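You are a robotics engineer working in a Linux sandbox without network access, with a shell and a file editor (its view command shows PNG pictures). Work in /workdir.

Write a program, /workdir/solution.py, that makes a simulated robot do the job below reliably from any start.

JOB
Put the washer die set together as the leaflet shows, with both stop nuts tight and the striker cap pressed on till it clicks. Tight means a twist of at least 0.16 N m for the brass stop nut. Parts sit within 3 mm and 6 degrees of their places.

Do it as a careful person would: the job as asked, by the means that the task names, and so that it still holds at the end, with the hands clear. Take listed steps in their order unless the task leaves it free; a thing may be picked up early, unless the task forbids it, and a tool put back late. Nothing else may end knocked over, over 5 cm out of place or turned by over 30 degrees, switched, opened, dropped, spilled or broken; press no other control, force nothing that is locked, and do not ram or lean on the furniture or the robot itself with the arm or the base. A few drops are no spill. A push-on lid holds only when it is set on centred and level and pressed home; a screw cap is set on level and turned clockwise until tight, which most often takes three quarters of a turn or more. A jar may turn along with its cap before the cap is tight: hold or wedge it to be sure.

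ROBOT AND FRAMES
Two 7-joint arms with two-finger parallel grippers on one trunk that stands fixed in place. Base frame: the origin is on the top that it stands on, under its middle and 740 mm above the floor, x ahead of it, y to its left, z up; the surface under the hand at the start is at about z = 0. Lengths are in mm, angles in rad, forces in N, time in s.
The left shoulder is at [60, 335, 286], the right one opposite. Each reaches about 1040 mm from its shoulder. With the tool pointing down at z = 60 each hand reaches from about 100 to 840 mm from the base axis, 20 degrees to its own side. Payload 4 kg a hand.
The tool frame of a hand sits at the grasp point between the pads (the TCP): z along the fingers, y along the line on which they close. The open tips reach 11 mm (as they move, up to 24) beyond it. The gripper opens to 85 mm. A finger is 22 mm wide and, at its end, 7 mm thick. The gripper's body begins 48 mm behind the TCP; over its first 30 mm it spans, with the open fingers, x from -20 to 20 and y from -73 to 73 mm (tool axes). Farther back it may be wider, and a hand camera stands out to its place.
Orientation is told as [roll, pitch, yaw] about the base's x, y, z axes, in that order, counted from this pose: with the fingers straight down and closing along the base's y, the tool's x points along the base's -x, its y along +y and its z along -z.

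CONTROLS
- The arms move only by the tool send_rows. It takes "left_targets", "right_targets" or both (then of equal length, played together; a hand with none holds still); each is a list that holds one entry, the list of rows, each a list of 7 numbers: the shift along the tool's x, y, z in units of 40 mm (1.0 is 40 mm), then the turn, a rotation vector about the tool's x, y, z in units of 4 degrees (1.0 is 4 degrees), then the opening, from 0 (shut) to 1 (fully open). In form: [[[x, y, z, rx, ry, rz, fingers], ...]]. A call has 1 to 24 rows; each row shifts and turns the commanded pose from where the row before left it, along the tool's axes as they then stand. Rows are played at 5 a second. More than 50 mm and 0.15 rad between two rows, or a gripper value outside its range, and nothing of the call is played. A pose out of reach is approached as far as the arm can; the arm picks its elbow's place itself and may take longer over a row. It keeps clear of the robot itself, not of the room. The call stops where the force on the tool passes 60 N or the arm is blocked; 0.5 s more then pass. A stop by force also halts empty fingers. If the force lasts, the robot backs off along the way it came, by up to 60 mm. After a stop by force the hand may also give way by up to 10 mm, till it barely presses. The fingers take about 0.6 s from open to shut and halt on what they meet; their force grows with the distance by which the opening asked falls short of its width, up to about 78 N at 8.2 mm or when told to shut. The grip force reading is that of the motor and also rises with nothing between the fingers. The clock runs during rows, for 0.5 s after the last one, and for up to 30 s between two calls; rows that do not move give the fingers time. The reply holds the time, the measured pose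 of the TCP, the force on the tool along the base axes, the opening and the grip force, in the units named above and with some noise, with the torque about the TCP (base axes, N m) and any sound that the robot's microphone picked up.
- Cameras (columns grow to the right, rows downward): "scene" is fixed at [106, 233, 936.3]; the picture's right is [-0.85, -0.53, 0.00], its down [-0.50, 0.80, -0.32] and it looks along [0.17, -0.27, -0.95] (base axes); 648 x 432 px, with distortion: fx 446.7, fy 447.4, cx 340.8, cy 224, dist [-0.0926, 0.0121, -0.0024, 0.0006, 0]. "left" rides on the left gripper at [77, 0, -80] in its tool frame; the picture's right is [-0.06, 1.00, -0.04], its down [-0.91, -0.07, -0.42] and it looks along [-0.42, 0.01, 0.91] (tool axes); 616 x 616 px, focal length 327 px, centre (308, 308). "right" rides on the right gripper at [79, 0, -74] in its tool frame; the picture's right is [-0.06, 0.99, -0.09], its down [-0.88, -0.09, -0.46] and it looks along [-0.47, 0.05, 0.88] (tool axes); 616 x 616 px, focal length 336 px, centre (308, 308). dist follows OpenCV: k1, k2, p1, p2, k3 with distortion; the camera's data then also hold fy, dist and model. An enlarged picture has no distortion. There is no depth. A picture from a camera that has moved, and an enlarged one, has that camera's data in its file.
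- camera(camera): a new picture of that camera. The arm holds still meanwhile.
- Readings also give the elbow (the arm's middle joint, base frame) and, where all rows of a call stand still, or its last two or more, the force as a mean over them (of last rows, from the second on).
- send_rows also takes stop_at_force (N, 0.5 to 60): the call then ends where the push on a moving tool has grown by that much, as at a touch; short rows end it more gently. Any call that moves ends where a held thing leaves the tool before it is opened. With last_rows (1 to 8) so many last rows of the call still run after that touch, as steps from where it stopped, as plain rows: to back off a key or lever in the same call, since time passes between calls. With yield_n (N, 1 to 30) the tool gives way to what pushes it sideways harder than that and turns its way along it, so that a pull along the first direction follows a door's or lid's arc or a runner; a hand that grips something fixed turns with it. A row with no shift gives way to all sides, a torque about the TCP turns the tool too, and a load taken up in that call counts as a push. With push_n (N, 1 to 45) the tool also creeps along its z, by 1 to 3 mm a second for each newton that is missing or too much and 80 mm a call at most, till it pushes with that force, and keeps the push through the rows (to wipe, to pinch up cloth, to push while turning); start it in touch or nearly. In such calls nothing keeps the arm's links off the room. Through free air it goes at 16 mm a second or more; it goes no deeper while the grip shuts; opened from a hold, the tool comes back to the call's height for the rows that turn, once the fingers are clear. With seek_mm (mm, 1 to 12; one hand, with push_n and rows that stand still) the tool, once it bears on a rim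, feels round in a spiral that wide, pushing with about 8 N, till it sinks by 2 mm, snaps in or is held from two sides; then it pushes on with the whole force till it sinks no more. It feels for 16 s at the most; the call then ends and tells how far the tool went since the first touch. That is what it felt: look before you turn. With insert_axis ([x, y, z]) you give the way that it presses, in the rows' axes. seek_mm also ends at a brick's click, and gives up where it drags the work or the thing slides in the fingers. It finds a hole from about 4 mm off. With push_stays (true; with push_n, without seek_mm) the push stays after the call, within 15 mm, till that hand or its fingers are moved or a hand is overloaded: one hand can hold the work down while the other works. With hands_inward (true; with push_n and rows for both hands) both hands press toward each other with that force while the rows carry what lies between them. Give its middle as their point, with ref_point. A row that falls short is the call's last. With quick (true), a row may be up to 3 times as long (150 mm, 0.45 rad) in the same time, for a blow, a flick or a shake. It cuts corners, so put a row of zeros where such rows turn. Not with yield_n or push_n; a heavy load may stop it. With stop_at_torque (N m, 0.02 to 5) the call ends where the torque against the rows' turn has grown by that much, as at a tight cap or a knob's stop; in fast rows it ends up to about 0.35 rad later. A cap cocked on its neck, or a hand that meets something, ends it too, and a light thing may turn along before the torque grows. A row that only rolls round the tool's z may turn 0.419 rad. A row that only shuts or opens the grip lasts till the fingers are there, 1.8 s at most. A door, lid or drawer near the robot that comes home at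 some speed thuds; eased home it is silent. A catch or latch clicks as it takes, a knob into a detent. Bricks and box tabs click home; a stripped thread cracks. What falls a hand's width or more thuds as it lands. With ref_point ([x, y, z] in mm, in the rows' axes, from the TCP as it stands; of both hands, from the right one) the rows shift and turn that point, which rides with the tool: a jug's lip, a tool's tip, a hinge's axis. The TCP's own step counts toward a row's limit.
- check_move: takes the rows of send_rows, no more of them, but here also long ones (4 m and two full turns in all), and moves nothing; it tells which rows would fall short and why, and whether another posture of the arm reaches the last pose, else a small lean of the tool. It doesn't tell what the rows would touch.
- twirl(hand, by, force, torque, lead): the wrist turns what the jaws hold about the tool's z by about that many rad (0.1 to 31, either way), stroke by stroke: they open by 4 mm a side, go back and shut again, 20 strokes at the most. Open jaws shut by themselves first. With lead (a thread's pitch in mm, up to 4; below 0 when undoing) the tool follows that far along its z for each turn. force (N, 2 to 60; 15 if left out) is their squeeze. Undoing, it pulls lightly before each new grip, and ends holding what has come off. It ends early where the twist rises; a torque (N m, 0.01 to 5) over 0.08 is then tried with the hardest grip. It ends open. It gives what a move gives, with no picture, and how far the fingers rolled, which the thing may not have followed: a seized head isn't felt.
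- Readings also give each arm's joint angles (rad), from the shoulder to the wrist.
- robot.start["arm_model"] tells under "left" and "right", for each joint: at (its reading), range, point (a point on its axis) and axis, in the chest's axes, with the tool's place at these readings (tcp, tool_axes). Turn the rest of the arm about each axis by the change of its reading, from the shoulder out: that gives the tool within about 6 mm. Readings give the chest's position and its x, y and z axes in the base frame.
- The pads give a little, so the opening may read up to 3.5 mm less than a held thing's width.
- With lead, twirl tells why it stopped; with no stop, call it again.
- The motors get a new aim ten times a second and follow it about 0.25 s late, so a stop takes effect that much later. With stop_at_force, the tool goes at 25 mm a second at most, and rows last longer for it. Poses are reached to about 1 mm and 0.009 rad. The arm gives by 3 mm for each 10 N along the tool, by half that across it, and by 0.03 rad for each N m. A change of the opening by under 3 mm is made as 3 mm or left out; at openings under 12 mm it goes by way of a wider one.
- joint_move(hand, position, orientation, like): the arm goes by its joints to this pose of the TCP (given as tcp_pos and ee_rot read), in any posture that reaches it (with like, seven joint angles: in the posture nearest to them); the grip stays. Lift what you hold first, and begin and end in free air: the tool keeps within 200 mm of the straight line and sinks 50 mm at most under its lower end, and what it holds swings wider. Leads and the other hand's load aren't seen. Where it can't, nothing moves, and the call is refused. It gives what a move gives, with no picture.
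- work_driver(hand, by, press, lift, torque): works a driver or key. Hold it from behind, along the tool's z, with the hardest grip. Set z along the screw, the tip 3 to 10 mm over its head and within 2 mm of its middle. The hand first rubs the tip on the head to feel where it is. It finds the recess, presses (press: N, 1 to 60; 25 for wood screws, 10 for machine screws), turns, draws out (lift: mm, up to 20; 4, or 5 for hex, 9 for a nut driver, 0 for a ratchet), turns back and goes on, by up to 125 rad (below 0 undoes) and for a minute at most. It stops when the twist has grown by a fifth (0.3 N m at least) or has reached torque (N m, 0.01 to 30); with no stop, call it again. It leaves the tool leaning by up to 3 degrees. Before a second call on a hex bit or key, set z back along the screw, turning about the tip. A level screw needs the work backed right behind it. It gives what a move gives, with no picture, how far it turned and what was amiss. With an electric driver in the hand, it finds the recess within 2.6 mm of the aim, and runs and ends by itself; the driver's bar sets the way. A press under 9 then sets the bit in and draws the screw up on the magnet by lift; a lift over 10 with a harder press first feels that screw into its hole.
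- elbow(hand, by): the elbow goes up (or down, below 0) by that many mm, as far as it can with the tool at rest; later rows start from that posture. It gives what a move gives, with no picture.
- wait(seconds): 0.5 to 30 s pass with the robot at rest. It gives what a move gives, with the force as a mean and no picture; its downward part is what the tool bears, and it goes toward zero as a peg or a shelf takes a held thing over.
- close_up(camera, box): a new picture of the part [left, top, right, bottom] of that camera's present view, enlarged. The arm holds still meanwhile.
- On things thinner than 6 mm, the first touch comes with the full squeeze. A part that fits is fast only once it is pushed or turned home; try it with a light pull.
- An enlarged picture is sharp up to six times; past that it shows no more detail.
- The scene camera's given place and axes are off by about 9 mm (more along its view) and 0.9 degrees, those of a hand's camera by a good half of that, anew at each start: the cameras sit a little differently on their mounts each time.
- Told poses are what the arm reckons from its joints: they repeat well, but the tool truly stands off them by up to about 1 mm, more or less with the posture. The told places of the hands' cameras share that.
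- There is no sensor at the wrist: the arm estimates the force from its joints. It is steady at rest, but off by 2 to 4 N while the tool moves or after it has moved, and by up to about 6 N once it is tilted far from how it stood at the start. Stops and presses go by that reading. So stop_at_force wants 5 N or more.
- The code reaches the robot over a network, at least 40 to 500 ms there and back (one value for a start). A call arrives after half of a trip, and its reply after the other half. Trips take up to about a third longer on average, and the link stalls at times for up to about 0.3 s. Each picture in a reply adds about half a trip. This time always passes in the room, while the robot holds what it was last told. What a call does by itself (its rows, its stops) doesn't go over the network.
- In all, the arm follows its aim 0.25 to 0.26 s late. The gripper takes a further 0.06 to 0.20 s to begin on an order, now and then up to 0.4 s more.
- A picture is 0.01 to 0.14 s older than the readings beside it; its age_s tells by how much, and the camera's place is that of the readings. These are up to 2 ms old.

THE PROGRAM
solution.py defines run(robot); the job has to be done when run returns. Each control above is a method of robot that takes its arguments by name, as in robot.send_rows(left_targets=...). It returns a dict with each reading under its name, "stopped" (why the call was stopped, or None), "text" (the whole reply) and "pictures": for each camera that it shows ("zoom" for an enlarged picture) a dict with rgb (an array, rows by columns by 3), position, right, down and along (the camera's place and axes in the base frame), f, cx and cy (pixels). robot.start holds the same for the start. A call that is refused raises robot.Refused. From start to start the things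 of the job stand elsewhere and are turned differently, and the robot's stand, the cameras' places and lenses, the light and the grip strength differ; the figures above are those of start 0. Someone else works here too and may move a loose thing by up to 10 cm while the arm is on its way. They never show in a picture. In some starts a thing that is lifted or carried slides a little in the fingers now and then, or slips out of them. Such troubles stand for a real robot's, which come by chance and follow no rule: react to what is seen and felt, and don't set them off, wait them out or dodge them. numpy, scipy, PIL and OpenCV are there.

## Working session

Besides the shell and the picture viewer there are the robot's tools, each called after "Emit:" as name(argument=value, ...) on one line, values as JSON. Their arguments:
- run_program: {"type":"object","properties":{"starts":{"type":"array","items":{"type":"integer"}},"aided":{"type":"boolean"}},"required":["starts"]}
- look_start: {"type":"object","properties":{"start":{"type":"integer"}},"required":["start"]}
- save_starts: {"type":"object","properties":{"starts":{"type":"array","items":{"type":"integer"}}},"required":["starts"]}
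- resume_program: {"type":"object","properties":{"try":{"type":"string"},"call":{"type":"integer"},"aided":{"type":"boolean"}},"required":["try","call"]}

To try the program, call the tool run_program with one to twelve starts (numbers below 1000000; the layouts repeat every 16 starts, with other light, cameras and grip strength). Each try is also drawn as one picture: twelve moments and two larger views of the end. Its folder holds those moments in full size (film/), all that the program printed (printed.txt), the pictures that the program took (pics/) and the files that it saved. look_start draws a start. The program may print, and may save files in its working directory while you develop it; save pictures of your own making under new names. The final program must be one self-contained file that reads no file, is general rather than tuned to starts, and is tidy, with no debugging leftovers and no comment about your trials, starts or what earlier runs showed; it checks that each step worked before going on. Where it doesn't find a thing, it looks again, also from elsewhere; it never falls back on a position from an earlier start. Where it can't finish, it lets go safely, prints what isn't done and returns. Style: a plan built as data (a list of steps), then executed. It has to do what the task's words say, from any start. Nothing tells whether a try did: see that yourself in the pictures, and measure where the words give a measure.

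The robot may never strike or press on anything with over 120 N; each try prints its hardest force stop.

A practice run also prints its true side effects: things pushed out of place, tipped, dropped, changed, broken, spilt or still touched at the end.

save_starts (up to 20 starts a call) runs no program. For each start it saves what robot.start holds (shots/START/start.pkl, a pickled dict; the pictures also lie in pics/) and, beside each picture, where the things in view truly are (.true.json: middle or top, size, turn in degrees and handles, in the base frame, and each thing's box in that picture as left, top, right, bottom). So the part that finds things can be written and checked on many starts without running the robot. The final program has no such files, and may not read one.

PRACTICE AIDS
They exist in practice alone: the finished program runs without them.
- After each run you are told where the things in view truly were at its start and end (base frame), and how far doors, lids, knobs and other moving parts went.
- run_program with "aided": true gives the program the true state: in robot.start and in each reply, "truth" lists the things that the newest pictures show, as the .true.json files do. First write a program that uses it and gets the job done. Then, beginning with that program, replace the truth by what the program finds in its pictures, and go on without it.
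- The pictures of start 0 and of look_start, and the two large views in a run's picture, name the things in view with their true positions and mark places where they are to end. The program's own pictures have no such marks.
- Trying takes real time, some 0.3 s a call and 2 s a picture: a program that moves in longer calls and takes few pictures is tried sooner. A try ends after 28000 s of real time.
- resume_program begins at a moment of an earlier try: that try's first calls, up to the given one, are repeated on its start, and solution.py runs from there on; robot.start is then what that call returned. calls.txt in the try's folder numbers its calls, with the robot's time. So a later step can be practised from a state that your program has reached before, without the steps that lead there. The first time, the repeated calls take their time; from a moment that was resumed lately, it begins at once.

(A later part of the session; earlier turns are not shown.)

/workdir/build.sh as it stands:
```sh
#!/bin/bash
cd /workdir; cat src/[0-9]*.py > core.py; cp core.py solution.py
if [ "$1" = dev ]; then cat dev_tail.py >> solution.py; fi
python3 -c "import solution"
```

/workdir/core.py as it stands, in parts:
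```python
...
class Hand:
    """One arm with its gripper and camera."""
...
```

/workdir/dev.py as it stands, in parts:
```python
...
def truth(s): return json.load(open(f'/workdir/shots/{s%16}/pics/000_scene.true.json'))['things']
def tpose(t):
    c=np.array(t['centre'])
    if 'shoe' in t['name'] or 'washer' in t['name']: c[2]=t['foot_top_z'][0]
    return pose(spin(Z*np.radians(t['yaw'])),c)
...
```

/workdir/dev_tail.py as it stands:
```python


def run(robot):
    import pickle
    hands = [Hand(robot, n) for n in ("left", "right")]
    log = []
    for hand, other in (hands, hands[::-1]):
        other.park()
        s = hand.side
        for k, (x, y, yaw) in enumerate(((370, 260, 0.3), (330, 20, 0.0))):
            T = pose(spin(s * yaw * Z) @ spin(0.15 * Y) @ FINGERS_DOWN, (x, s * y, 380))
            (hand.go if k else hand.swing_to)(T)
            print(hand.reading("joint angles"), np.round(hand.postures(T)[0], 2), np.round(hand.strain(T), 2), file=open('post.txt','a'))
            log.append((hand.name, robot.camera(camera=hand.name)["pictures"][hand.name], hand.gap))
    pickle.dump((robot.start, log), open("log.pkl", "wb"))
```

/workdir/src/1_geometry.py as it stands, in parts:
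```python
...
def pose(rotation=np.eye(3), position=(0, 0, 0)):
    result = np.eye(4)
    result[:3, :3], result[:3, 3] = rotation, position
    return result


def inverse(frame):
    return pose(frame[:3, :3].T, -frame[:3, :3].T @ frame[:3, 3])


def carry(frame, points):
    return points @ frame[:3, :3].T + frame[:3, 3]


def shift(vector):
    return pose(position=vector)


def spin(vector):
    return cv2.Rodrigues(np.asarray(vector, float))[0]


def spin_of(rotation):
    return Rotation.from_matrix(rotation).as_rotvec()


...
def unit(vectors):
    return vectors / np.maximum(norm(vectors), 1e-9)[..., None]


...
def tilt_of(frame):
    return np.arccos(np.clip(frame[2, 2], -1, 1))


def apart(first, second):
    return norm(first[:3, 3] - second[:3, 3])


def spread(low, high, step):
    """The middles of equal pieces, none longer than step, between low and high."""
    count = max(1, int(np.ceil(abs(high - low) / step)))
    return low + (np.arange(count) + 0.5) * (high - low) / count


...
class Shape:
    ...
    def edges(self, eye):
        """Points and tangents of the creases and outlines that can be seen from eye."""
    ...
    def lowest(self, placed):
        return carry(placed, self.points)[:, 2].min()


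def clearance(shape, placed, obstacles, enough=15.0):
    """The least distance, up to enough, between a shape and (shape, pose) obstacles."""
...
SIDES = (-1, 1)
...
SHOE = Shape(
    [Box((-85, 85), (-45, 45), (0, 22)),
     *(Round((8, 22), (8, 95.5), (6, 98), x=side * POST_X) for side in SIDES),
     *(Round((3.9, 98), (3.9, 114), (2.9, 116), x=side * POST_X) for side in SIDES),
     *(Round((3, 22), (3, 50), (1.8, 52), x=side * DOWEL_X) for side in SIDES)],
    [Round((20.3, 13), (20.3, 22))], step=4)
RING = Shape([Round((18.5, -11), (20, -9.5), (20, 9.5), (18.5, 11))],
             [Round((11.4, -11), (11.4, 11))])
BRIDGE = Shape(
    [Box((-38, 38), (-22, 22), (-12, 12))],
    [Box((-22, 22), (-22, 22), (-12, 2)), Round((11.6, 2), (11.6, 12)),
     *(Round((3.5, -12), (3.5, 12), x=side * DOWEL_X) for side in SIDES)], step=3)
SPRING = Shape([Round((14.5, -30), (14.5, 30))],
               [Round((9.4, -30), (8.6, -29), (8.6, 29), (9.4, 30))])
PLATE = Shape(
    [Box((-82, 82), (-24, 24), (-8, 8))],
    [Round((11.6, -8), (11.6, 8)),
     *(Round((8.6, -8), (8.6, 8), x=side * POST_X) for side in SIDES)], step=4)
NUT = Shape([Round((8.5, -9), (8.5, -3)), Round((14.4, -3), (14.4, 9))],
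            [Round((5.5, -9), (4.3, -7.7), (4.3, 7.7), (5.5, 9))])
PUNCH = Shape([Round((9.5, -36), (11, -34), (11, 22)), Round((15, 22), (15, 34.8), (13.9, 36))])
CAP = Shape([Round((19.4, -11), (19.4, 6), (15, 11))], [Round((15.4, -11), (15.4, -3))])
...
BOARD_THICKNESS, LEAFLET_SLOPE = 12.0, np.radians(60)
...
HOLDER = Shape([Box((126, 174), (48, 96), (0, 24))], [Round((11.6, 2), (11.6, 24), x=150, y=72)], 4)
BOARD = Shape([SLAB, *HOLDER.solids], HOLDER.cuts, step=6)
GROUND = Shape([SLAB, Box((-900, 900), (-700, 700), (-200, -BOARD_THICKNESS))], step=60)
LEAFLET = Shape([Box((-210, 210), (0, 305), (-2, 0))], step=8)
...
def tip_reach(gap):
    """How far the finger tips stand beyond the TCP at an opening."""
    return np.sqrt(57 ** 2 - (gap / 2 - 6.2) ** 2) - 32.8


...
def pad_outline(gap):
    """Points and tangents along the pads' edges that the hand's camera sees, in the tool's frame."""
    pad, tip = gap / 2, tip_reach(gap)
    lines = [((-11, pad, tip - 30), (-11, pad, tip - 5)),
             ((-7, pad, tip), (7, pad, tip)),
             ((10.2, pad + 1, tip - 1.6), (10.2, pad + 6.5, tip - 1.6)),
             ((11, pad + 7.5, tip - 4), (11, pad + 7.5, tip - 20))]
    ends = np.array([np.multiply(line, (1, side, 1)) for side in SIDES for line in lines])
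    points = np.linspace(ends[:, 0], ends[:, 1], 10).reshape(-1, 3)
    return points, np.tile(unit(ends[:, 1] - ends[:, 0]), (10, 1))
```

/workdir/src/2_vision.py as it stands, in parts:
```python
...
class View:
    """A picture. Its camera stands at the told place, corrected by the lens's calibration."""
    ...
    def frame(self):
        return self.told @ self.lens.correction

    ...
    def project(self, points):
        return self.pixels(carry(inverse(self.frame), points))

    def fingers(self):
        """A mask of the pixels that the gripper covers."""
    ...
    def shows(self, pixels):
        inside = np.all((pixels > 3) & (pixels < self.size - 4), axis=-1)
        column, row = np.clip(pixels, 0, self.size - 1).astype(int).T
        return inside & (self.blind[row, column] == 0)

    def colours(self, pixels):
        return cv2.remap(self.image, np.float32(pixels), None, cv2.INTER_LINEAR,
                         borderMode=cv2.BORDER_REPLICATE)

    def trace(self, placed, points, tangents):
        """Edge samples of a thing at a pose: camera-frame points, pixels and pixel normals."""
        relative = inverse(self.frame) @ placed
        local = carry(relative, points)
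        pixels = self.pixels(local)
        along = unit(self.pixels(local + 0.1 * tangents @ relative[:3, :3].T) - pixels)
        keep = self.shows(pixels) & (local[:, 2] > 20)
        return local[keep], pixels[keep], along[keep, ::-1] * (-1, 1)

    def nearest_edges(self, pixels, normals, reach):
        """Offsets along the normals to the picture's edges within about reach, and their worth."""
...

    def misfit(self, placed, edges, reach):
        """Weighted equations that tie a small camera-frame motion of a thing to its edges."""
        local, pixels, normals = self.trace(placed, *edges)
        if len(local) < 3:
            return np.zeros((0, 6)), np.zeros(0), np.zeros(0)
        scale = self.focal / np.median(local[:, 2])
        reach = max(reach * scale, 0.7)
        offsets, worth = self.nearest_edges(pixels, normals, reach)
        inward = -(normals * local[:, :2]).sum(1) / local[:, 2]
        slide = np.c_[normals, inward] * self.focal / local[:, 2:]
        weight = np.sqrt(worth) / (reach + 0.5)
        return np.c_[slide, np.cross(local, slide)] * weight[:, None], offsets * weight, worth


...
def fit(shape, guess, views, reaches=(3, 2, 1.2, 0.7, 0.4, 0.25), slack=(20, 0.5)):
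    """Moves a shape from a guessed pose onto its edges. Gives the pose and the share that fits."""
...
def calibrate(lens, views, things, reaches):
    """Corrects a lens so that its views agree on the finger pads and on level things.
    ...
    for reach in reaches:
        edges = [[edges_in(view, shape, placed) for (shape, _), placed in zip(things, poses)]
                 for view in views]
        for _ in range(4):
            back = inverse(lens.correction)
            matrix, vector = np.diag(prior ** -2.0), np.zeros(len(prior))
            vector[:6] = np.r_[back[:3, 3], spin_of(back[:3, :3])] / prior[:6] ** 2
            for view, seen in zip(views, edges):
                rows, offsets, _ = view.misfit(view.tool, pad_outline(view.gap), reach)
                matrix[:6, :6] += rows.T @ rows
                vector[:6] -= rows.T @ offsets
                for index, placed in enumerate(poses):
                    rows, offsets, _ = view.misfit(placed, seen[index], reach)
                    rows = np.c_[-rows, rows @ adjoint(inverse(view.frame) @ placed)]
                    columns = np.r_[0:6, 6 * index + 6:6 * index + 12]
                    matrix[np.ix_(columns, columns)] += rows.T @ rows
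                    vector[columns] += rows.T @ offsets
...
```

View /workdir/tmp/a.png

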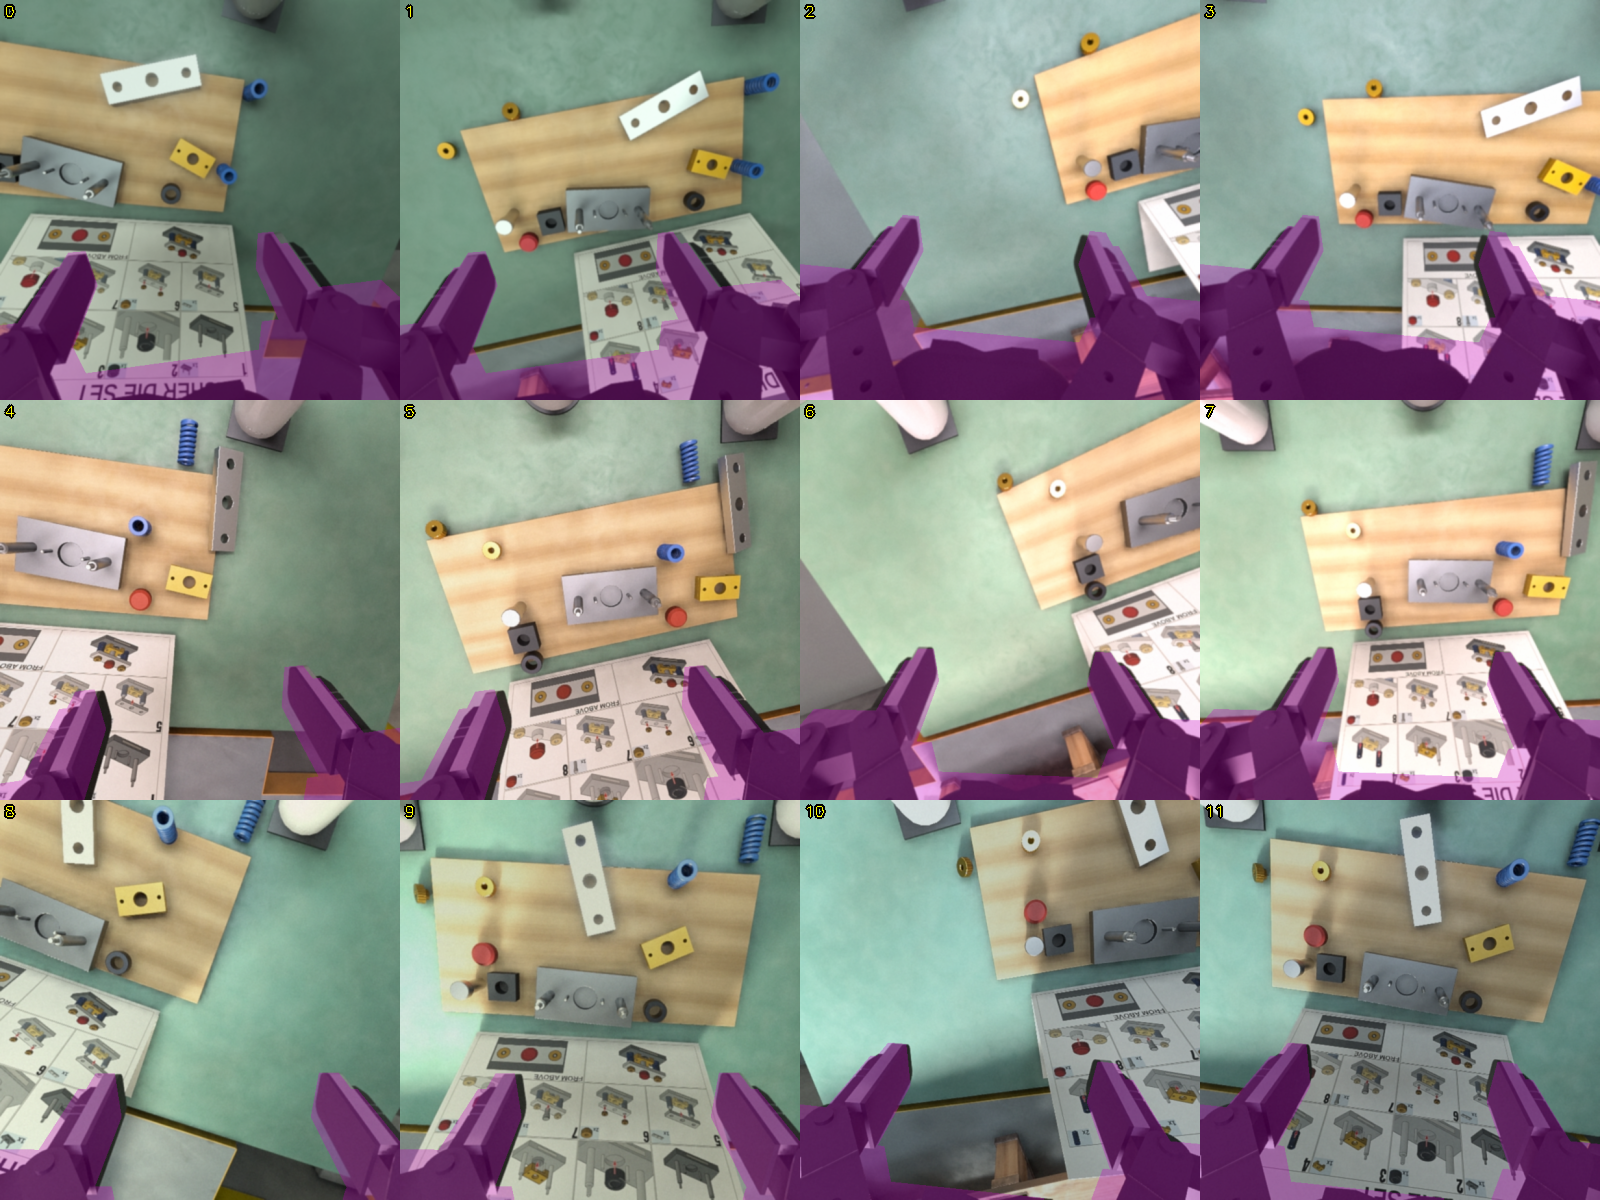

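```bash
cd /workdir; cat >> src/2_vision.py <<'EOF'


def find_pads(lens, views):
    """Corrects a lens roughly, by the shift that lays the pads' outline on edges in all views."""
    moves = np.array(list(itertools.product(np.arange(-12, 13, 1.0), repeat=3)))
    score = 0
    for view in views:
        local, _, normals = view.trace(view.tool, *pad_outline(view.gap), everywhere=True)
        pixels = view.pixels(local - moves[:, None])
        one, other = (view.colours(pixels + 2 * side * normals).sum(-1) for side in SIDES)
        score += np.minimum(np.abs(one - other) / (one + other + 30), 0.4).mean(1)
    lens.correction = lens.correction @ shift(moves[np.argmax(score)])
    for view in views:
        view.blind = view.fingers()
EOF
python3 - <<'EOF'
s=open('/workdir/src/2_vision.py').read()
s=s.replace('def trace(self, placed, points, tangents):','def trace(self, placed, points, tangents, everywhere=False):')
s=s.replace('keep = self.shows(pixels) & (local[:, 2] > 20)','keep = self.shows(pixels) & (local[:, 2] > 20) | everywhere')
s=s.replace('def misfit(self, placed, edges, reach):','def misfit(self, placed, edges, reach, everywhere=False):').replace('self.trace(placed, *edges)','self.trace(placed, *edges, everywhere)')
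s=s.replace('view.misfit(view.tool, pad_outline(view.gap), reach)','view.misfit(view.tool, pad_outline(view.gap), min(reach, 1), True)')
open('/workdir/src/2_vision.py','w').write(s)
EOF
cat > src/3_search.py <<'EOF'


# ---------------------------------------------------------------- searching in pictures

BEARINGS = 8
TINTS = ("blue", "red", "yellow", "dark", "steel")


def ramp(values, low, high):
    return np.clip((values - low) / (high - low), 0, 1)


def tints(colours):
    """How well colours suit each of TINTS, from 0 to 1."""
    red, green, blue = np.moveaxis(colours + 8, -1, 0)
    most, least = colours.max(-1) + 8, colours.min(-1) + 8
    glare = ramp(np.minimum(red, green), 235, 255)
    return np.stack([ramp(blue / red, 1.15, 1.45) * ramp(blue / green, 1.0, 1.15),
                     ramp(red / green, 1.3, 1.6) * ramp(blue / green, 0.6, 0.8),
                     np.maximum(ramp(green / blue, 1.25, 1.6) * ramp(red / green, 0.85, 0.97),
                                0.8 * glare),
                     ramp(most, 170, 115) * ramp(green / red, 1.35, 1.15),
                     ramp(least / most, 0.5, 0.8)], -1)


class Chart:
    """Edges and tints of several views, laid over each other on a ground plan at any height."""

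    def __init__(self, views, low, high, pitch):
        self.low, self.pitch = np.array(low, float), pitch
        self.size = np.ceil((np.array(high) - low) / pitch).astype(int)
        self.layers = [self.flatten(view) for view in views]
        self.levels = {}

    def flatten(self, view):
        """A view's edge strengths by bearing, its tints and its coverage, cast on the plane z = 0."""
        pitch, corner = self.pitch / 2, self.low - 40
        columns, rows = 2 * self.size + int(80 / pitch)
        x, y = np.meshgrid(*(corner[i] + pitch * np.arange(n) for i, n in enumerate((columns, rows))))
        pixels = view.project(np.dstack([x, y, 0 * x]))
        shown = np.uint8(view.shows(pixels.reshape(-1, 2)).reshape(x.shape))
        shown = cv2.erode(shown, np.ones((5, 5), np.uint8))
        plan = cv2.GaussianBlur(view.colours(pixels), (0, 0), 0.6)
        by_x, by_y = (cv2.Scharr(plan, -1, *order, scale=1 / 32) for order in ((1, 0), (0, 1)))
        xx, xy, yy = ((one * two).sum(-1) for one, two in ((by_x, by_x), (by_x, by_y), (by_y, by_y)))
        channels = []
        for angle in np.arange(BEARINGS) * np.pi / BEARINGS:
            cos, sin = float(np.cos(angle)), float(np.sin(angle))
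            across = xx * sin ** 2 - 2 * xy * cos * sin + yy * cos ** 2
            channels.append(across / (across + 5 * (xx + yy - across) + 60))
        layer = np.dstack([*channels, tints(plan), shown]) * shown[..., None]
        return np.uint8(255 * np.clip(layer, 0, 1)), corner, view.frame[:3, 3]

    def level(self, height):
        """The views' mean edge strengths and tints at a height."""
        height = 2 * self.pitch * round(height / (2 * self.pitch))
        if height not in self.levels:
            total = np.float32(0)
            for layer, corner, eye in self.layers:
                scale = eye[2] / max(eye[2] - height, 10)
                origin = (eye[:2] + (self.low - eye[:2]) * scale - corner) * 2 / self.pitch
                total = total + cv2.warpAffine(layer, np.c_[2 * scale * np.eye(2), origin], self.size,
                                               flags=cv2.INTER_LINEAR | cv2.WARP_INVERSE_MAP)
            mean = 255 * (total[..., :-1] + 8) / (total[..., -1:] + 40)
            self.levels[height] = np.moveaxis(mean, -1, 0).astype(np.uint8, order="C")
        return self.levels[height]

    def tally(self, points, channels):
        """For every cell, the mean of the channels at the points, taken from that cell."""
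        columns, rows = self.size
        total = np.zeros((rows, columns), np.uint16)
        for point, channel in zip(points, channels):
            x, y = round(point[0] / self.pitch), round(point[1] / self.pitch)
            if abs(x) < columns and abs(y) < rows:
                source = self.level(point[2])[channel, max(y, 0):rows + y, max(x, 0):columns + x]
                total[max(-y, 0):rows - y, max(-x, 0):columns - x] += source
        return total * np.float32(1 / (255 * max(len(points), 1)))

    def search(self, shape, stances, tint=None, count=1):
        """The best places for a shape, as (score, pose), best first.

        stances are poses over the origin: the rotations and heights to try.
        """
        found = []
        for stance in stances:
            points, tangents = shape.edges(carry(inverse(stance), 600 * Z))
            points, tangents = carry(stance, points), tangents @ stance[:3, :3].T
            keep = np.flatnonzero((np.abs(tangents[:, 2]) < 0.9) & (points[:, 2] < 130))
            keep = keep[::len(keep) // 90 + 1]
            bearings = np.arctan2(tangents[keep, 1], tangents[keep, 0]) * BEARINGS / np.pi
            score = self.tally(points[keep], np.round(bearings).astype(int) % BEARINGS)
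            if tint:
                flesh = carry(stance, shape.flesh)
                score *= 0.3 + 0.7 * self.tally(flesh, [BEARINGS + TINTS.index(tint)] * len(flesh))
            for _ in range(count):
                _, best, _, cell = cv2.minMaxLoc(score)
                found.append((best, shift([*(self.low + self.pitch * np.array(cell)), 0]) @ stance))
                cv2.circle(score, cell, int(25 / self.pitch), 0, -1)
        return sorted(found, key=lambda item: -item[0])


def level_stances(yaws, heights, rotation=np.eye(3)):
    return [pose(spin(np.radians(yaw) * Z) @ rotation, height * Z)
            for yaw in yaws for height in heights]
EOF
./build.sh dev; cat > t_cal.py <<'EOF'
from dev import *
import time
out={}; cal=pickle.load(open('tmp/cal.pkl','rb'))
for s in (0,3,4,6,7,11,13,15):
    st,L=pickle.load(open(f'runs/007_start{s}/log.pkl','rb')); R=types.SimpleNamespace(start=st); T={t['name']:tpose(t) for t in truth(s)}
    AV=[]
    for n in ('left','right'):
        t0=time.time(); H=Hand(R,n); V=[View(p,H.lens,g) for h,p,g in L if h==n]; AV+=V
        find_pads(H.lens,V); c0=H.lens.correction[:3,3].copy()
        C=Chart(V,(0,-550),(750,550),5)
        sb,board=C.search(BOARD,level_stances(np.arange(-120,-59,1.5),(-10,0,10,20,30)))[0]
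        board,=calibrate(H.lens,V,[(BOARD,board)],(6,4,2,1))
        C=Chart(V,board[:2,3]-(200,300),board[:2,3]+(200,300),2.5)
        ss,shoe=C.search(SHOE,level_stances(range(-180,0,2),[board[2,3]]),'steel')[0]
        board,shoe=calibrate(H.lens,V,[(BOARD,board),(SHOE,shoe)],(2,1,.5,.3))
        print(s,n,'%.2f %.2f'%(sb,ss),(board-T['washer die set kit board'])[:3,3]-12*Z,(shoe-T['die shoe'])[:3,3],c0,H.lens.correction[:3,3],np.degrees(spin_of(H.lens.correction[:3,:3])),'%.1fs'%(time.time()-t0),
           '%.2f'%np.mean([v.misfit(v.tool,pad_outline(v.gap),.3,True)[2].mean() for v in V]))
        if (s,n) in cal: c=cal[s,n][0]; print('      BA',c[:3,3],np.degrees(spin_of(c[:3,:3])))
    C=Chart(AV,(300,-550),(800,550),3)
    r=C.search(LEAFLET,level_stances(np.arange(-130,-49,1),[board[2,3]-11],spin(LEAFLET_SLOPE*X)),'steel',2)
    lf,q=fit(LEAFLET,r[0][1],AV,(3,2,1),(3,.01)); print('  leaflet %.2f %.2f'%(r[0][0],q),(inverse(T['washer die set leaflet'])@lf)[:3,3],[round(a,2) for a,b in r if apart(b,lf)>25][:1])
    out[s]=(AV[0].lens.correction,AV[2].lens.correction,board,shoe,lf)
pickle.dump(out,open('tmp/cal7.pkl','wb'))
EOF
python3 t_cal.py
```

```text
0 left 0.56 0.43 [-0.09 -0.48 -1.35] [-0.3  -0.55  1.12] [ 0. -4. -1.] [ 0.72 -3.73 -1.04] [ 0.01 -0.28  0.41] 1.9s 0.55
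0 right 0.61 0.40 [ 0.32  0.59 -1.3 ] [0.06 0.13 1.33] [1. 3. 3.] [0.07 1.79 3.65] [-0.76  0.34 -0.12] 1.9s 0.62
  leaflet 0.23 0.83 [  0.41 -95.42   4.43] [0.18]
3 left 0.53 0.43 [-0.21 -0.99 -0.43] [-0.12 -0.92  2.2 ] [-2.  2.  3.] [-1.19  1.42  3.48] [-0.36 -0.19  0.27] 1.8s 0.59
3 right 0.55 0.36 [ 0.74  0.77 -0.64] [0.97 0.71 0.56] [ 3.  0. -4.] [ 3.13  1.   -4.43] [ 0.33 -0.29 -0.35] 1.9s 0.60
  leaflet 0.19 0.81 [  1.05 -96.83   6.09] [0.15]
4 left 0.63 0.36 [-0.25 -0.56 -2.2 ] [-0.1   0.53  0.91] [-3. -2. -3.] [-1.94 -2.26 -3.44] [ 0.13 -0.35 -0.06] 1.9s 0.61
4 right 0.57 0.38 [-0.45  0.46 -1.39] [-0.21  1.02  1.19] [-5. -7. -2.] [-4.81 -5.6  -1.38] [ 0.44 -0.13 -0.41] 1.8s 0.63
  leaflet 0.21 0.93 [ -1.17 -96.49   5.09] [0.14]
6 left 0.60 0.42 [ 2.   -1.06 -2.69] [ 1.1  -0.28  0.5 ] [-3.  1. -4.] [-1.63  0.76 -3.39] [-0.3  -0.29  0.51] 1.8s 0.63
      BA [-1.69  1.7  -4.6 ] [-0.02 -0.24  0.53]
6 right 0.66 0.39 [ 0.74 -0.3  -1.29] [0.08 0.36 0.31] [1. 3. 0.] [ 1.08  2.4  -0.61] [-0.26 -0.26 -0.01] 1.8s 0.57
      BA [ 0.53  2.87 -1.26] [-0.13 -0.16 -0.24]
  leaflet 0.20 0.83 [ -0.02 -95.98   4.21] [0.16]
7 left 0.58 0.42 [ 0.1  -0.13 -1.71] [-0.33  0.4   0.97] [ 2. -3.  0.] [ 0.76 -3.21 -0.07] [-0.21  0.2  -0.36] 1.8s 0.60
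7 right 0.57 0.38 [-0.72  1.21 -1.62] [-0.84  1.59  0.24] [-2. -2.  1.] [-0.03 -2.31  1.32] [-0.23 -0.82  0.11] 1.9s 0.63
  leaflet 0.19 0.67 [ -0.05 -94.13  -0.55] [0.16]
11 left 0.60 0.37 [-0.55 -0.3   5.46] [-1.57  0.81  9.09] [ 3. -5. -8.] [ 3.35 -6.26 -6.53] [-0.59 -0.66 -0.39] 1.9s 0.57
      BA [ 0.05 -1.52 -1.04] [ 0.08 -0.47 -0.3 ]
11 right 0.64 0.36 [ 0.3   0.77 -1.6 ] [-0.14  0.85  1.23] [ 0. -4.  7.] [ 0.9  -3.73  6.93] [ 0.12 -0.19  0.07] 1.9s 0.58
      BA [ 0.48 -3.17  6.07] [ 0.34 -0.28  0.31]
  leaflet 0.18 0.68 [ -3.22 -94.68   2.08] [0.13]
13 left 0.57 0.45 [ 1.33 -0.   -0.8 ] [ 0.96 -0.17  2.51] [-2.  1. -4.] [-1.59 -0.19 -3.74] [-0.73 -0.14  0.27] 1.8s 0.62
      BA [-3.53  1.46 -4.33] [-0.34  0.25 -0.2 ]
13 right 0.56 0.36 [ 2.12  0.07 -0.97] [ 1.76 -0.2   1.83] [ 0.  1. -6.] [ 0.21  1.02 -6.02] [-0.36  0.14  0.53] 1.8s 0.65
      BA [-2.5   1.19 -6.74] [-0.06  0.38  0.75]
  leaflet 0.16 0.81 [ -0.32 -94.71   5.6 ] [0.14]
15 left 0.55 0.46 [-0.03  0.87  4.25] [-1.03  2.07  7.4 ] [-2. -2. -2.] [-2.14 -3.16 -0.38] [-0.36 -0.26 -0.69] 1.8s 0.57
15 right 0.48 0.37 [ 1.35  0.02 -1.23] [0.95 0.9  1.15] [-1.  3.  4.] [-0.88  2.19  4.68] [-0.43  0.17  0.3 ] 1.8s 0.69
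  leaflet 0.17 0.68 [ -8.57 -93.69   3.71] [0.14]
```

```bash
cd /workdir; cat > dims4.py <<'EOF'
from dev import *
cal=pickle.load(open('tmp/cal.pkl','rb'))
VV=[]
for s in (6,11,13):
    st=pickle.load(open(f'shots/{s}/start.pkl','rb')); R=types.SimpleNamespace(start=st)
    for l in pickle.load(open(f'runs/006_start{s}/log.pkl','rb')):
        if l[0]!='fingers' or (s,l[1])==(13,'right'): continue
        H=Hand(R,l[1]); H.lens.correction=cal[s,l[1]][0]; g=l[3][l[1]+'_finger_gap']
        if g>5: VV.append((s,l[1],View(l[2],H.lens,g)))
def lines(gap):
    pad,tip=gap/2,tip_reach(gap)
    return [((-11,pad,tip-30),(-11,pad,tip-5)),((-7,pad,tip),(7,pad,tip)),((9.9,pad+1.5,tip-1.8),(9.9,pad+6.5,tip-1.8)),((11,pad+7,tip-5),(11,pad+7,tip-36)),((11,pad+1.5,tip-5),(11,pad+1.5,tip-36)),((11,pad+2,tip-37.5),(11,pad+6.5,tip-37.5))]
ims=[]
for s,h,v in VV:
    o=[]
    for a,b in lines(v.gap):
        for sd in SIDES:
            A,B=np.multiply(a,(1,sd,1)),np.multiply(b,(1,sd,1)); l,p,n=v.trace(v.tool,np.linspace(A,B,12),np.tile(unit(B-A),(12,1)),True)
            off,w=v.nearest_edges(p,n*sd,2.5); o.append((off*w*l[:,2]/v.focal).sum()/w.sum())
    print('%2d %-5s %4.1f'%(s,h,v.gap),np.array(o))
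EOF
python3 dims4.py
```

```text
 6 left  30.0 [-0.02  0.03  0.04  0.11  0.06  0.09  0.34  0.31 -0.01 -0.02  0.22  0.25]
 6 left  46.8 [ 0.16  0.18  0.24  0.27  0.08  0.16  0.25  0.23 -0.11 -0.11  0.28  0.34]
 6 left  64.1 [ 0.05 -0.    0.1   0.11  0.18  0.26  0.36  0.34  0.02  0.03  0.3   0.38]
 6 left  84.8 [ 0.21  0.11  0.37  0.37  0.27  0.7   0.22  0.23 -0.1  -0.06  0.46  0.54]
 6 right 30.0 [ 0.24  0.01  0.32 -0.08 -0.24 -0.38  0.07  0.38 -0.19  0.2  -0.14 -0.24]
 6 right 46.8 [ 0.43  0.09  0.41  0.04 -0.1  -0.38 -0.03  0.26 -0.29  0.05 -0.05 -0.21]
 6 right 64.1 [ 0.29  0.03  0.29 -0.11 -0.07 -0.11  0.11  0.31 -0.13  0.14 -0.06 -0.15]
 6 right 84.8 [ 0.45  0.25  0.5   0.09  0.11 -0.    0.01  0.12 -0.22 -0.04  0.15 -0.06]
11 left  30.0 [ 0.   -0.36  0.41 -0.21  0.38  0.34  0.1   0.71 -0.32  0.3   0.42  0.48]
11 left  46.8 [ 0.38 -0.28  0.57 -0.09  0.44  0.42  0.03  0.64 -0.38  0.24  0.49  0.54]
11 left  64.0 [ 0.3  -0.36  0.51 -0.14  0.38  0.43  0.13  0.74 -0.26  0.34  0.52  0.58]
11 left  84.6 [ 0.48 -0.21  0.78  0.23  0.46  0.64 -0.03  0.54 -0.36  0.2   0.77  0.83]
11 right 30.0 [ 0.77 -0.49  0.72 -0.48 -0.31 -0.32 -0.39  0.71 -0.66  0.42 -0.24 -0.13]
11 right 46.8 [ 0.93 -0.34  0.86 -0.35 -0.26 -0.23 -0.55  0.54 -0.6   0.26 -0.19 -0.01]
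11 right 64.0 [ 0.81 -0.39  0.78 -0.38 -0.22 -0.12 -0.53  0.56 -0.34  0.29 -0.11  0.03]
11 right 84.6 [ 0.87 -0.16  1.1  -0.01 -0.07  0.17 -0.78  0.32  0.06  0.06  0.08  0.33]
13 left  29.9 [ 0.62 -0.51  0.8  -0.48  0.42  0.3  -0.34  1.01 -0.54  0.72  0.54  0.43]
13 left  46.7 [ 0.7  -0.4   0.9  -0.34  0.52  0.23 -0.35  0.88 -0.66  0.61  0.67  0.43]
13 left  64.1 [ 0.44 -0.57  0.74 -0.51  0.64  0.2  -0.07  0.96 -0.44  0.76  0.75  0.37]
13 left  84.7 [ 0.49 -0.34  1.05 -0.14  0.28  0.23 -0.12  0.71 -0.37  0.52  0.96  0.56]
```

```bash
cd /workdir; python3 - <<'EOF'
s=open('src/1_geometry.py').read()
a=s.index('    lines = [((-11, pad'); b=s.index('    ends = np.array')
s=s[:a]+'''    lines = [((-11, pad, tip - 30), (-11, pad, tip - 5)),
             ((-7, pad, tip), (7, pad, tip)),
             ((9.9, pad + 1.5, tip - 1.8), (9.9, pad + 6.5, tip - 1.8)),
             ((11, pad + 1.5, tip - 5), (11, pad + 1.5, tip - 36)),
             ((11, pad + 7.3, tip - 5), (11, pad + 7.3, tip - 36)),
             ((11, pad + 2, tip - 37.5), (11, pad + 6.5, tip - 37.5))]
'''+s[b:]
s+='''

@dataclass(frozen=True, eq=False)
class Kind:
    """A kind of loose part, and how it is held when it stands upright."""
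    name: str
    shape: Shape
    tint: str
    width: float            # between the pads
    tips: float             # the height in the part that the finger tips reach down to
    round: bool = True
    reversible: bool = False

    @property
    def foot(self):
        return self.shape.points[:, 2].min()


DIE_RING = Kind("die ring", RING, "dark", 39.5, 0.5, reversible=True)
STRIPPER = Kind("stripper bridge", BRIDGE, "yellow", 44, -1, round=False)
DIE_SPRING = Kind("die spring", SPRING, "blue", 29, 10, reversible=True)
PUNCH_PLATE = Kind("punch plate", PLATE, "steel", 48, -5, round=False, reversible=True)
STOP_NUT = Kind("stop nut", NUT, "yellow", 30, -4)
BLANKING_PUNCH = Kind("blanking punch", PUNCH, "steel", 30, 24)
STRIKER_CAP = Kind("striker cap", CAP, "red", 39, -8)
'''
open('src/1_geometry.py','w').write(s)
EOF
cat >> src/3_search.py <<'EOF'


def attitudes(kind):
    """Rotations in which a part may lie: on any face, or tilted over an edge."""
    if kind.round:
        tilts = [(tilt, 0) for tilt in (0, 20, 45, 68, 88, 112, 135, 160, 180)]
    else:
        slope = np.degrees(12 / kind.shape.radius)
        tilts = [(0, 0), (22, 0), (45, 0), (90, 0), (180, 0), (0, slope), (0, 2 * slope), (0, 90)]
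    result = []
    for roll, pitch in tilts:
        if kind.reversible and (roll > 90 or pitch == 90):
            continue
        lever = kind.shape.radius * (np.sin(np.radians(roll)) if kind.round else 1.2)
        yaws = spread(0, np.pi if (roll % 180, pitch) == (0, 0) else 2 * np.pi, 7 / max(lever, 1))
        result += [spin(yaw * Z) @ spin(np.radians([roll, pitch, 0])) for yaw in yaws]
    return result


def resting_stances(kind, floors):
    return [pose(rotation, (floor - kind.shape.lowest(pose(rotation))) * Z)
            for rotation in attitudes(kind) for floor in floors]


def tint_share(kind, placed, views):
    shares = []
    for view in views:
        pixels = view.project(carry(placed, kind.shape.flesh))
        shares.extend(tints(view.colours(pixels[None]))[0, view.shows(pixels), TINTS.index(kind.tint)])
    return np.mean(shares) if shares else 0.0


def measure(kind, guess, views, **options):
    """Fits a part to the views. Gives its merit, from 0 to 1, and its pose."""
    placed, share = fit(kind.shape, guess, views, **options)
    return share * min(1, 0.3 + tint_share(kind, placed, views)), placed


def best_of(results):
    return max(results, key=lambda result: result[0], default=(0.0, None))


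def sightings(kind, chart, views, floors, obstacles):
    """Places where a part seems to rest among the obstacles, as (merit, pose), best first."""
    tried, results = [], []
    for _, guess in chart.search(kind.shape, resting_stances(kind, floors), kind.tint, 4)[:400]:
        if len(tried) < 30 and sum(apart(guess, other) < 20 for other in tried) < 6 \
                and abs(clearance(kind.shape, guess, obstacles)) < 7:
            tried.append(guess)
            results.append(measure(kind, guess, views, reaches=(2.5, 1.5, 0.8), slack=(4, 0.2)))
    kept = []
    for merit, placed in sorted(results, key=lambda result: -result[0]):
        others = [(kind.shape, other) for _, other in kept]
        if abs(clearance(kind.shape, placed, obstacles)) < 4.5 \
                and all(apart(placed, other) > 20 for _, other in kept) \
                and clearance(kind.shape, placed, others) > -2.5:
            kept.append((merit, placed))
    return kept
EOF
./build.sh dev; python3 t_cal.py | grep -v leaflet | grep -v BA | cut -c1-130; cat > t_find.py <<'EOF'
from dev import *
import time
cal=pickle.load(open('tmp/cal7.pkl','rb'))
for s in (0,3,4,6,7,11,13,15):
    st,L=pickle.load(open(f'runs/007_start{s}/log.pkl','rb')); R=types.SimpleNamespace(start=st)
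    H={n:Hand(R,n) for n in ('left','right')}
    H['left'].lens.correction,H['right'].lens.correction,board,shoe,lf=cal[s]; board[2,3]=shoe[2,3]
    V=[View(p,H[h].lens,g) for h,p,g in L]; t0=time.time()
    C=Chart(V,(40,board[1,3]-480),(660,board[1,3]+480),2)
    obs=[(GROUND,board),(HOLDER,board),(SHOE,shoe),(LEAFLET,lf)]; o=[]
    for kind,n in ((PUNCH_PLATE,1),(STRIPPER,1),(DIE_SPRING,2),(STRIKER_CAP,1),(STOP_NUT,2),(DIE_RING,1),(BLANKING_PUNCH,1)):
        r=sightings(kind,C,V,[board[2,3],board[2,3]-12],obs)
        obs+=[(kind.shape,p) for m,p in r[:n]]; w=kind.name.split()[-1]
        for m,p in r[:n]:
            t=min((t for t in truth(s) if kind.name in t['name']),key=lambda t:apart(tpose(t),p)); tl=np.degrees(tilt_of(p)); e=apart(tpose(t),p)
            w+=' %.2f'%m+(' !!e%.0f t%.0f/%d'%(e,tl,t['tilt']) if e>3.5 or abs(tl-t['tilt'])>7 else '')
        o.append(w+' (%.2f)'%(r[n][0] if len(r)>n else 0))
    print(s,'; '.join(o),'%.0fs'%(time.time()-t0),flush=True)
EOF
python3 t_find.py
```

```text
0 left 0.58 0.44 [ 0.17 -0.28 -1.6 ] [ 0.08 -0.4   0.84] [ 0. -3.  0.] [ 0.76 -2.84 -0.67] [ 0.1  -0.26  0.4 ] 2.0s 0.63
0 right 0.61 0.40 [ 0.21  0.33 -1.42] [ 0.08 -0.05  1.25] [1. 3. 3.] [0.28 2.54 3.85] [-0.66  0.29 -0.12] 1.9s 0.70
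3 left 0.53 0.43 [-0.21 -0.78 -0.4 ] [-0.06 -0.81  2.06] [-2.  2.  3.] [-1.32  1.98  3.54] [-0.3  -0.16  0.29] 1.9s 0.69
3 right 0.55 0.36 [ 0.7   0.78 -0.27] [0.95 0.72 0.95] [ 3.  0. -4.] [ 3.11  1.36 -4.77] [ 0.36 -0.29 -0.35] 1.9s 0.71
4 left 0.63 0.36 [-0.18 -0.21 -2.33] [0.06 0.69 0.49] [-3. -2. -3.] [-2.3  -1.48 -3.17] [ 0.2  -0.29 -0.02] 2.0s 0.62
4 right 0.58 0.38 [-0.38  0.12 -1.54] [-0.08  0.74  0.97] [-5. -6. -1.] [-4.6  -5.05 -1.22] [ 0.5  -0.19 -0.42] 2.0s 0.75
6 left 0.60 0.42 [ 1.9  -1.   -2.51] [ 1.08 -0.24  0.73] [-3.  1. -4.] [-1.6   1.29 -3.56] [-0.23 -0.29  0.52] 2.0s 0.71
6 right 0.66 0.39 [ 0.63 -0.48 -1.11] [0.02 0.19 0.56] [ 1.  3. -1.] [ 1.1   2.88 -0.79] [-0.2  -0.29 -0.02] 2.0s 0.68
7 left 0.60 0.42 [-0.04  0.15 -1.52] [-0.4   0.58  1.15] [ 1. -3. -1.] [ 0.63 -2.74 -0.25] [-0.15  0.24 -0.35] 2.0s 0.69
7 right 0.57 0.39 [-0.1   1.16 -1.77] [-0.12  1.58 -0.11] [-2. -2.  2.] [-0.14 -1.65  1.73] [-0.2  -0.82  0.16] 2.0s 0.66
11 left 0.61 0.39 [ 0.62 -1.32 -1.79] [ 0.33 -0.87  0.84] [ 0. -2. -1.] [ 0.51 -2.    0.06] [-0.08 -0.53 -0.28] 2.0s 0.70
11 right 0.62 0.36 [ 0.41  0.67 -1.66] [0.07 0.75 1.15] [ 0. -3.  8.] [ 0.83 -2.95  7.11] [ 0.2  -0.19  0.07] 2.0s 0.69
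13 left 0.57 0.46 [ 1.22  0.09 -0.57] [ 0.93 -0.12  2.67] [-2.  1. -4.] [-1.72  0.39 -3.87] [-0.65 -0.12  0.27] 2.1s 0.70
13 right 0.57 0.35 [ 2.05  0.14 -0.91] [ 1.8  -0.15  1.87] [ 0.  2. -6.] [ 0.07  1.69 -5.87] [-0.27  0.16  0.54] 1.9s 0.74
15 left 0.53 0.46 [ 1.19 -0.75 -1.38] [0.87 0.34 0.85] [-4.  0.  5.] [-4.59 -0.27  5.78] [ 0.05 -0.2  -0.57] 2.0s 0.71
15 right 0.48 0.38 [ 0.98 -0.7  -1.65] [0.77 0.21 0.64] [-1.  3.  4.] [-0.46  2.96  4.76] [-0.31  0.02  0.28] 2.0s 0.76
0 plate 0.73 (0.42); bridge 0.62 (0.00); spring 0.75 0.70 (0.00); cap 0.56 (0.30); nut 0.70 0.67 (0.15); ring 0.65 (0.27); punch 0.51 (0.27) 20s
3 plate 0.59 (0.36); bridge 0.63 (0.00); spring 0.58 0.51 (0.00); cap 0.61 (0.16); nut 0.51 0.50 (0.29); ring 0.57 (0.36); punch 0.44 (0.24) 21s
4 plate 0.72 (0.58); bridge 0.69 (0.00); spring 0.45 0.37 (0.00); cap 0.76 (0.23); nut 0.66 0.63 (0.27); ring 0.68 (0.26); punch 0.27 !!e190 t79/0 (0.23) 21s
6 plate 0.42 !!e410 t82/23 (0.38); bridge 0.61 (0.11); spring 0.65 0.33 (0.00); cap 0.76 (0.18); nut 0.56 !!e3 t15/0 0.46 (0.17); ring 0.56 (0.33); punch 0.48 (0.34) 21s
7 plate 0.69 (0.34); bridge 0.70 (0.00); spring 0.71 0.63 (0.00); cap 0.73 (0.17); nut 0.54 !!e2 t11/0 0.46 (0.35); ring 0.61 (0.23); punch 0.49 (0.29) 21s
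11 plate 0.68 (0.33); bridge 0.54 (0.00); spring 0.66 0.40 (0.00); cap 0.66 (0.20); nut 0.58 0.51 (0.21); ring 0.51 (0.35); punch 0.24 !!e83 t88/82 (0.22) 20s
13 plate 0.71 (0.29); bridge 0.59 (0.10); spring 0.65 0.39 (0.29); cap 0.67 (0.24); nut 0.59 !!e462 t125/46 0.51 (0.44); ring 0.61 (0.31); punch 0.51 (0.29) 20s
15 plate 0.65 (0.30); bridge 0.67 (0.13); spring 0.75 0.72 (0.00); cap 0.72 (0.20); nut 0.65 0.56 (0.36); ring 0.62 (0.39); punch 0.52 (0.27) 20s
```

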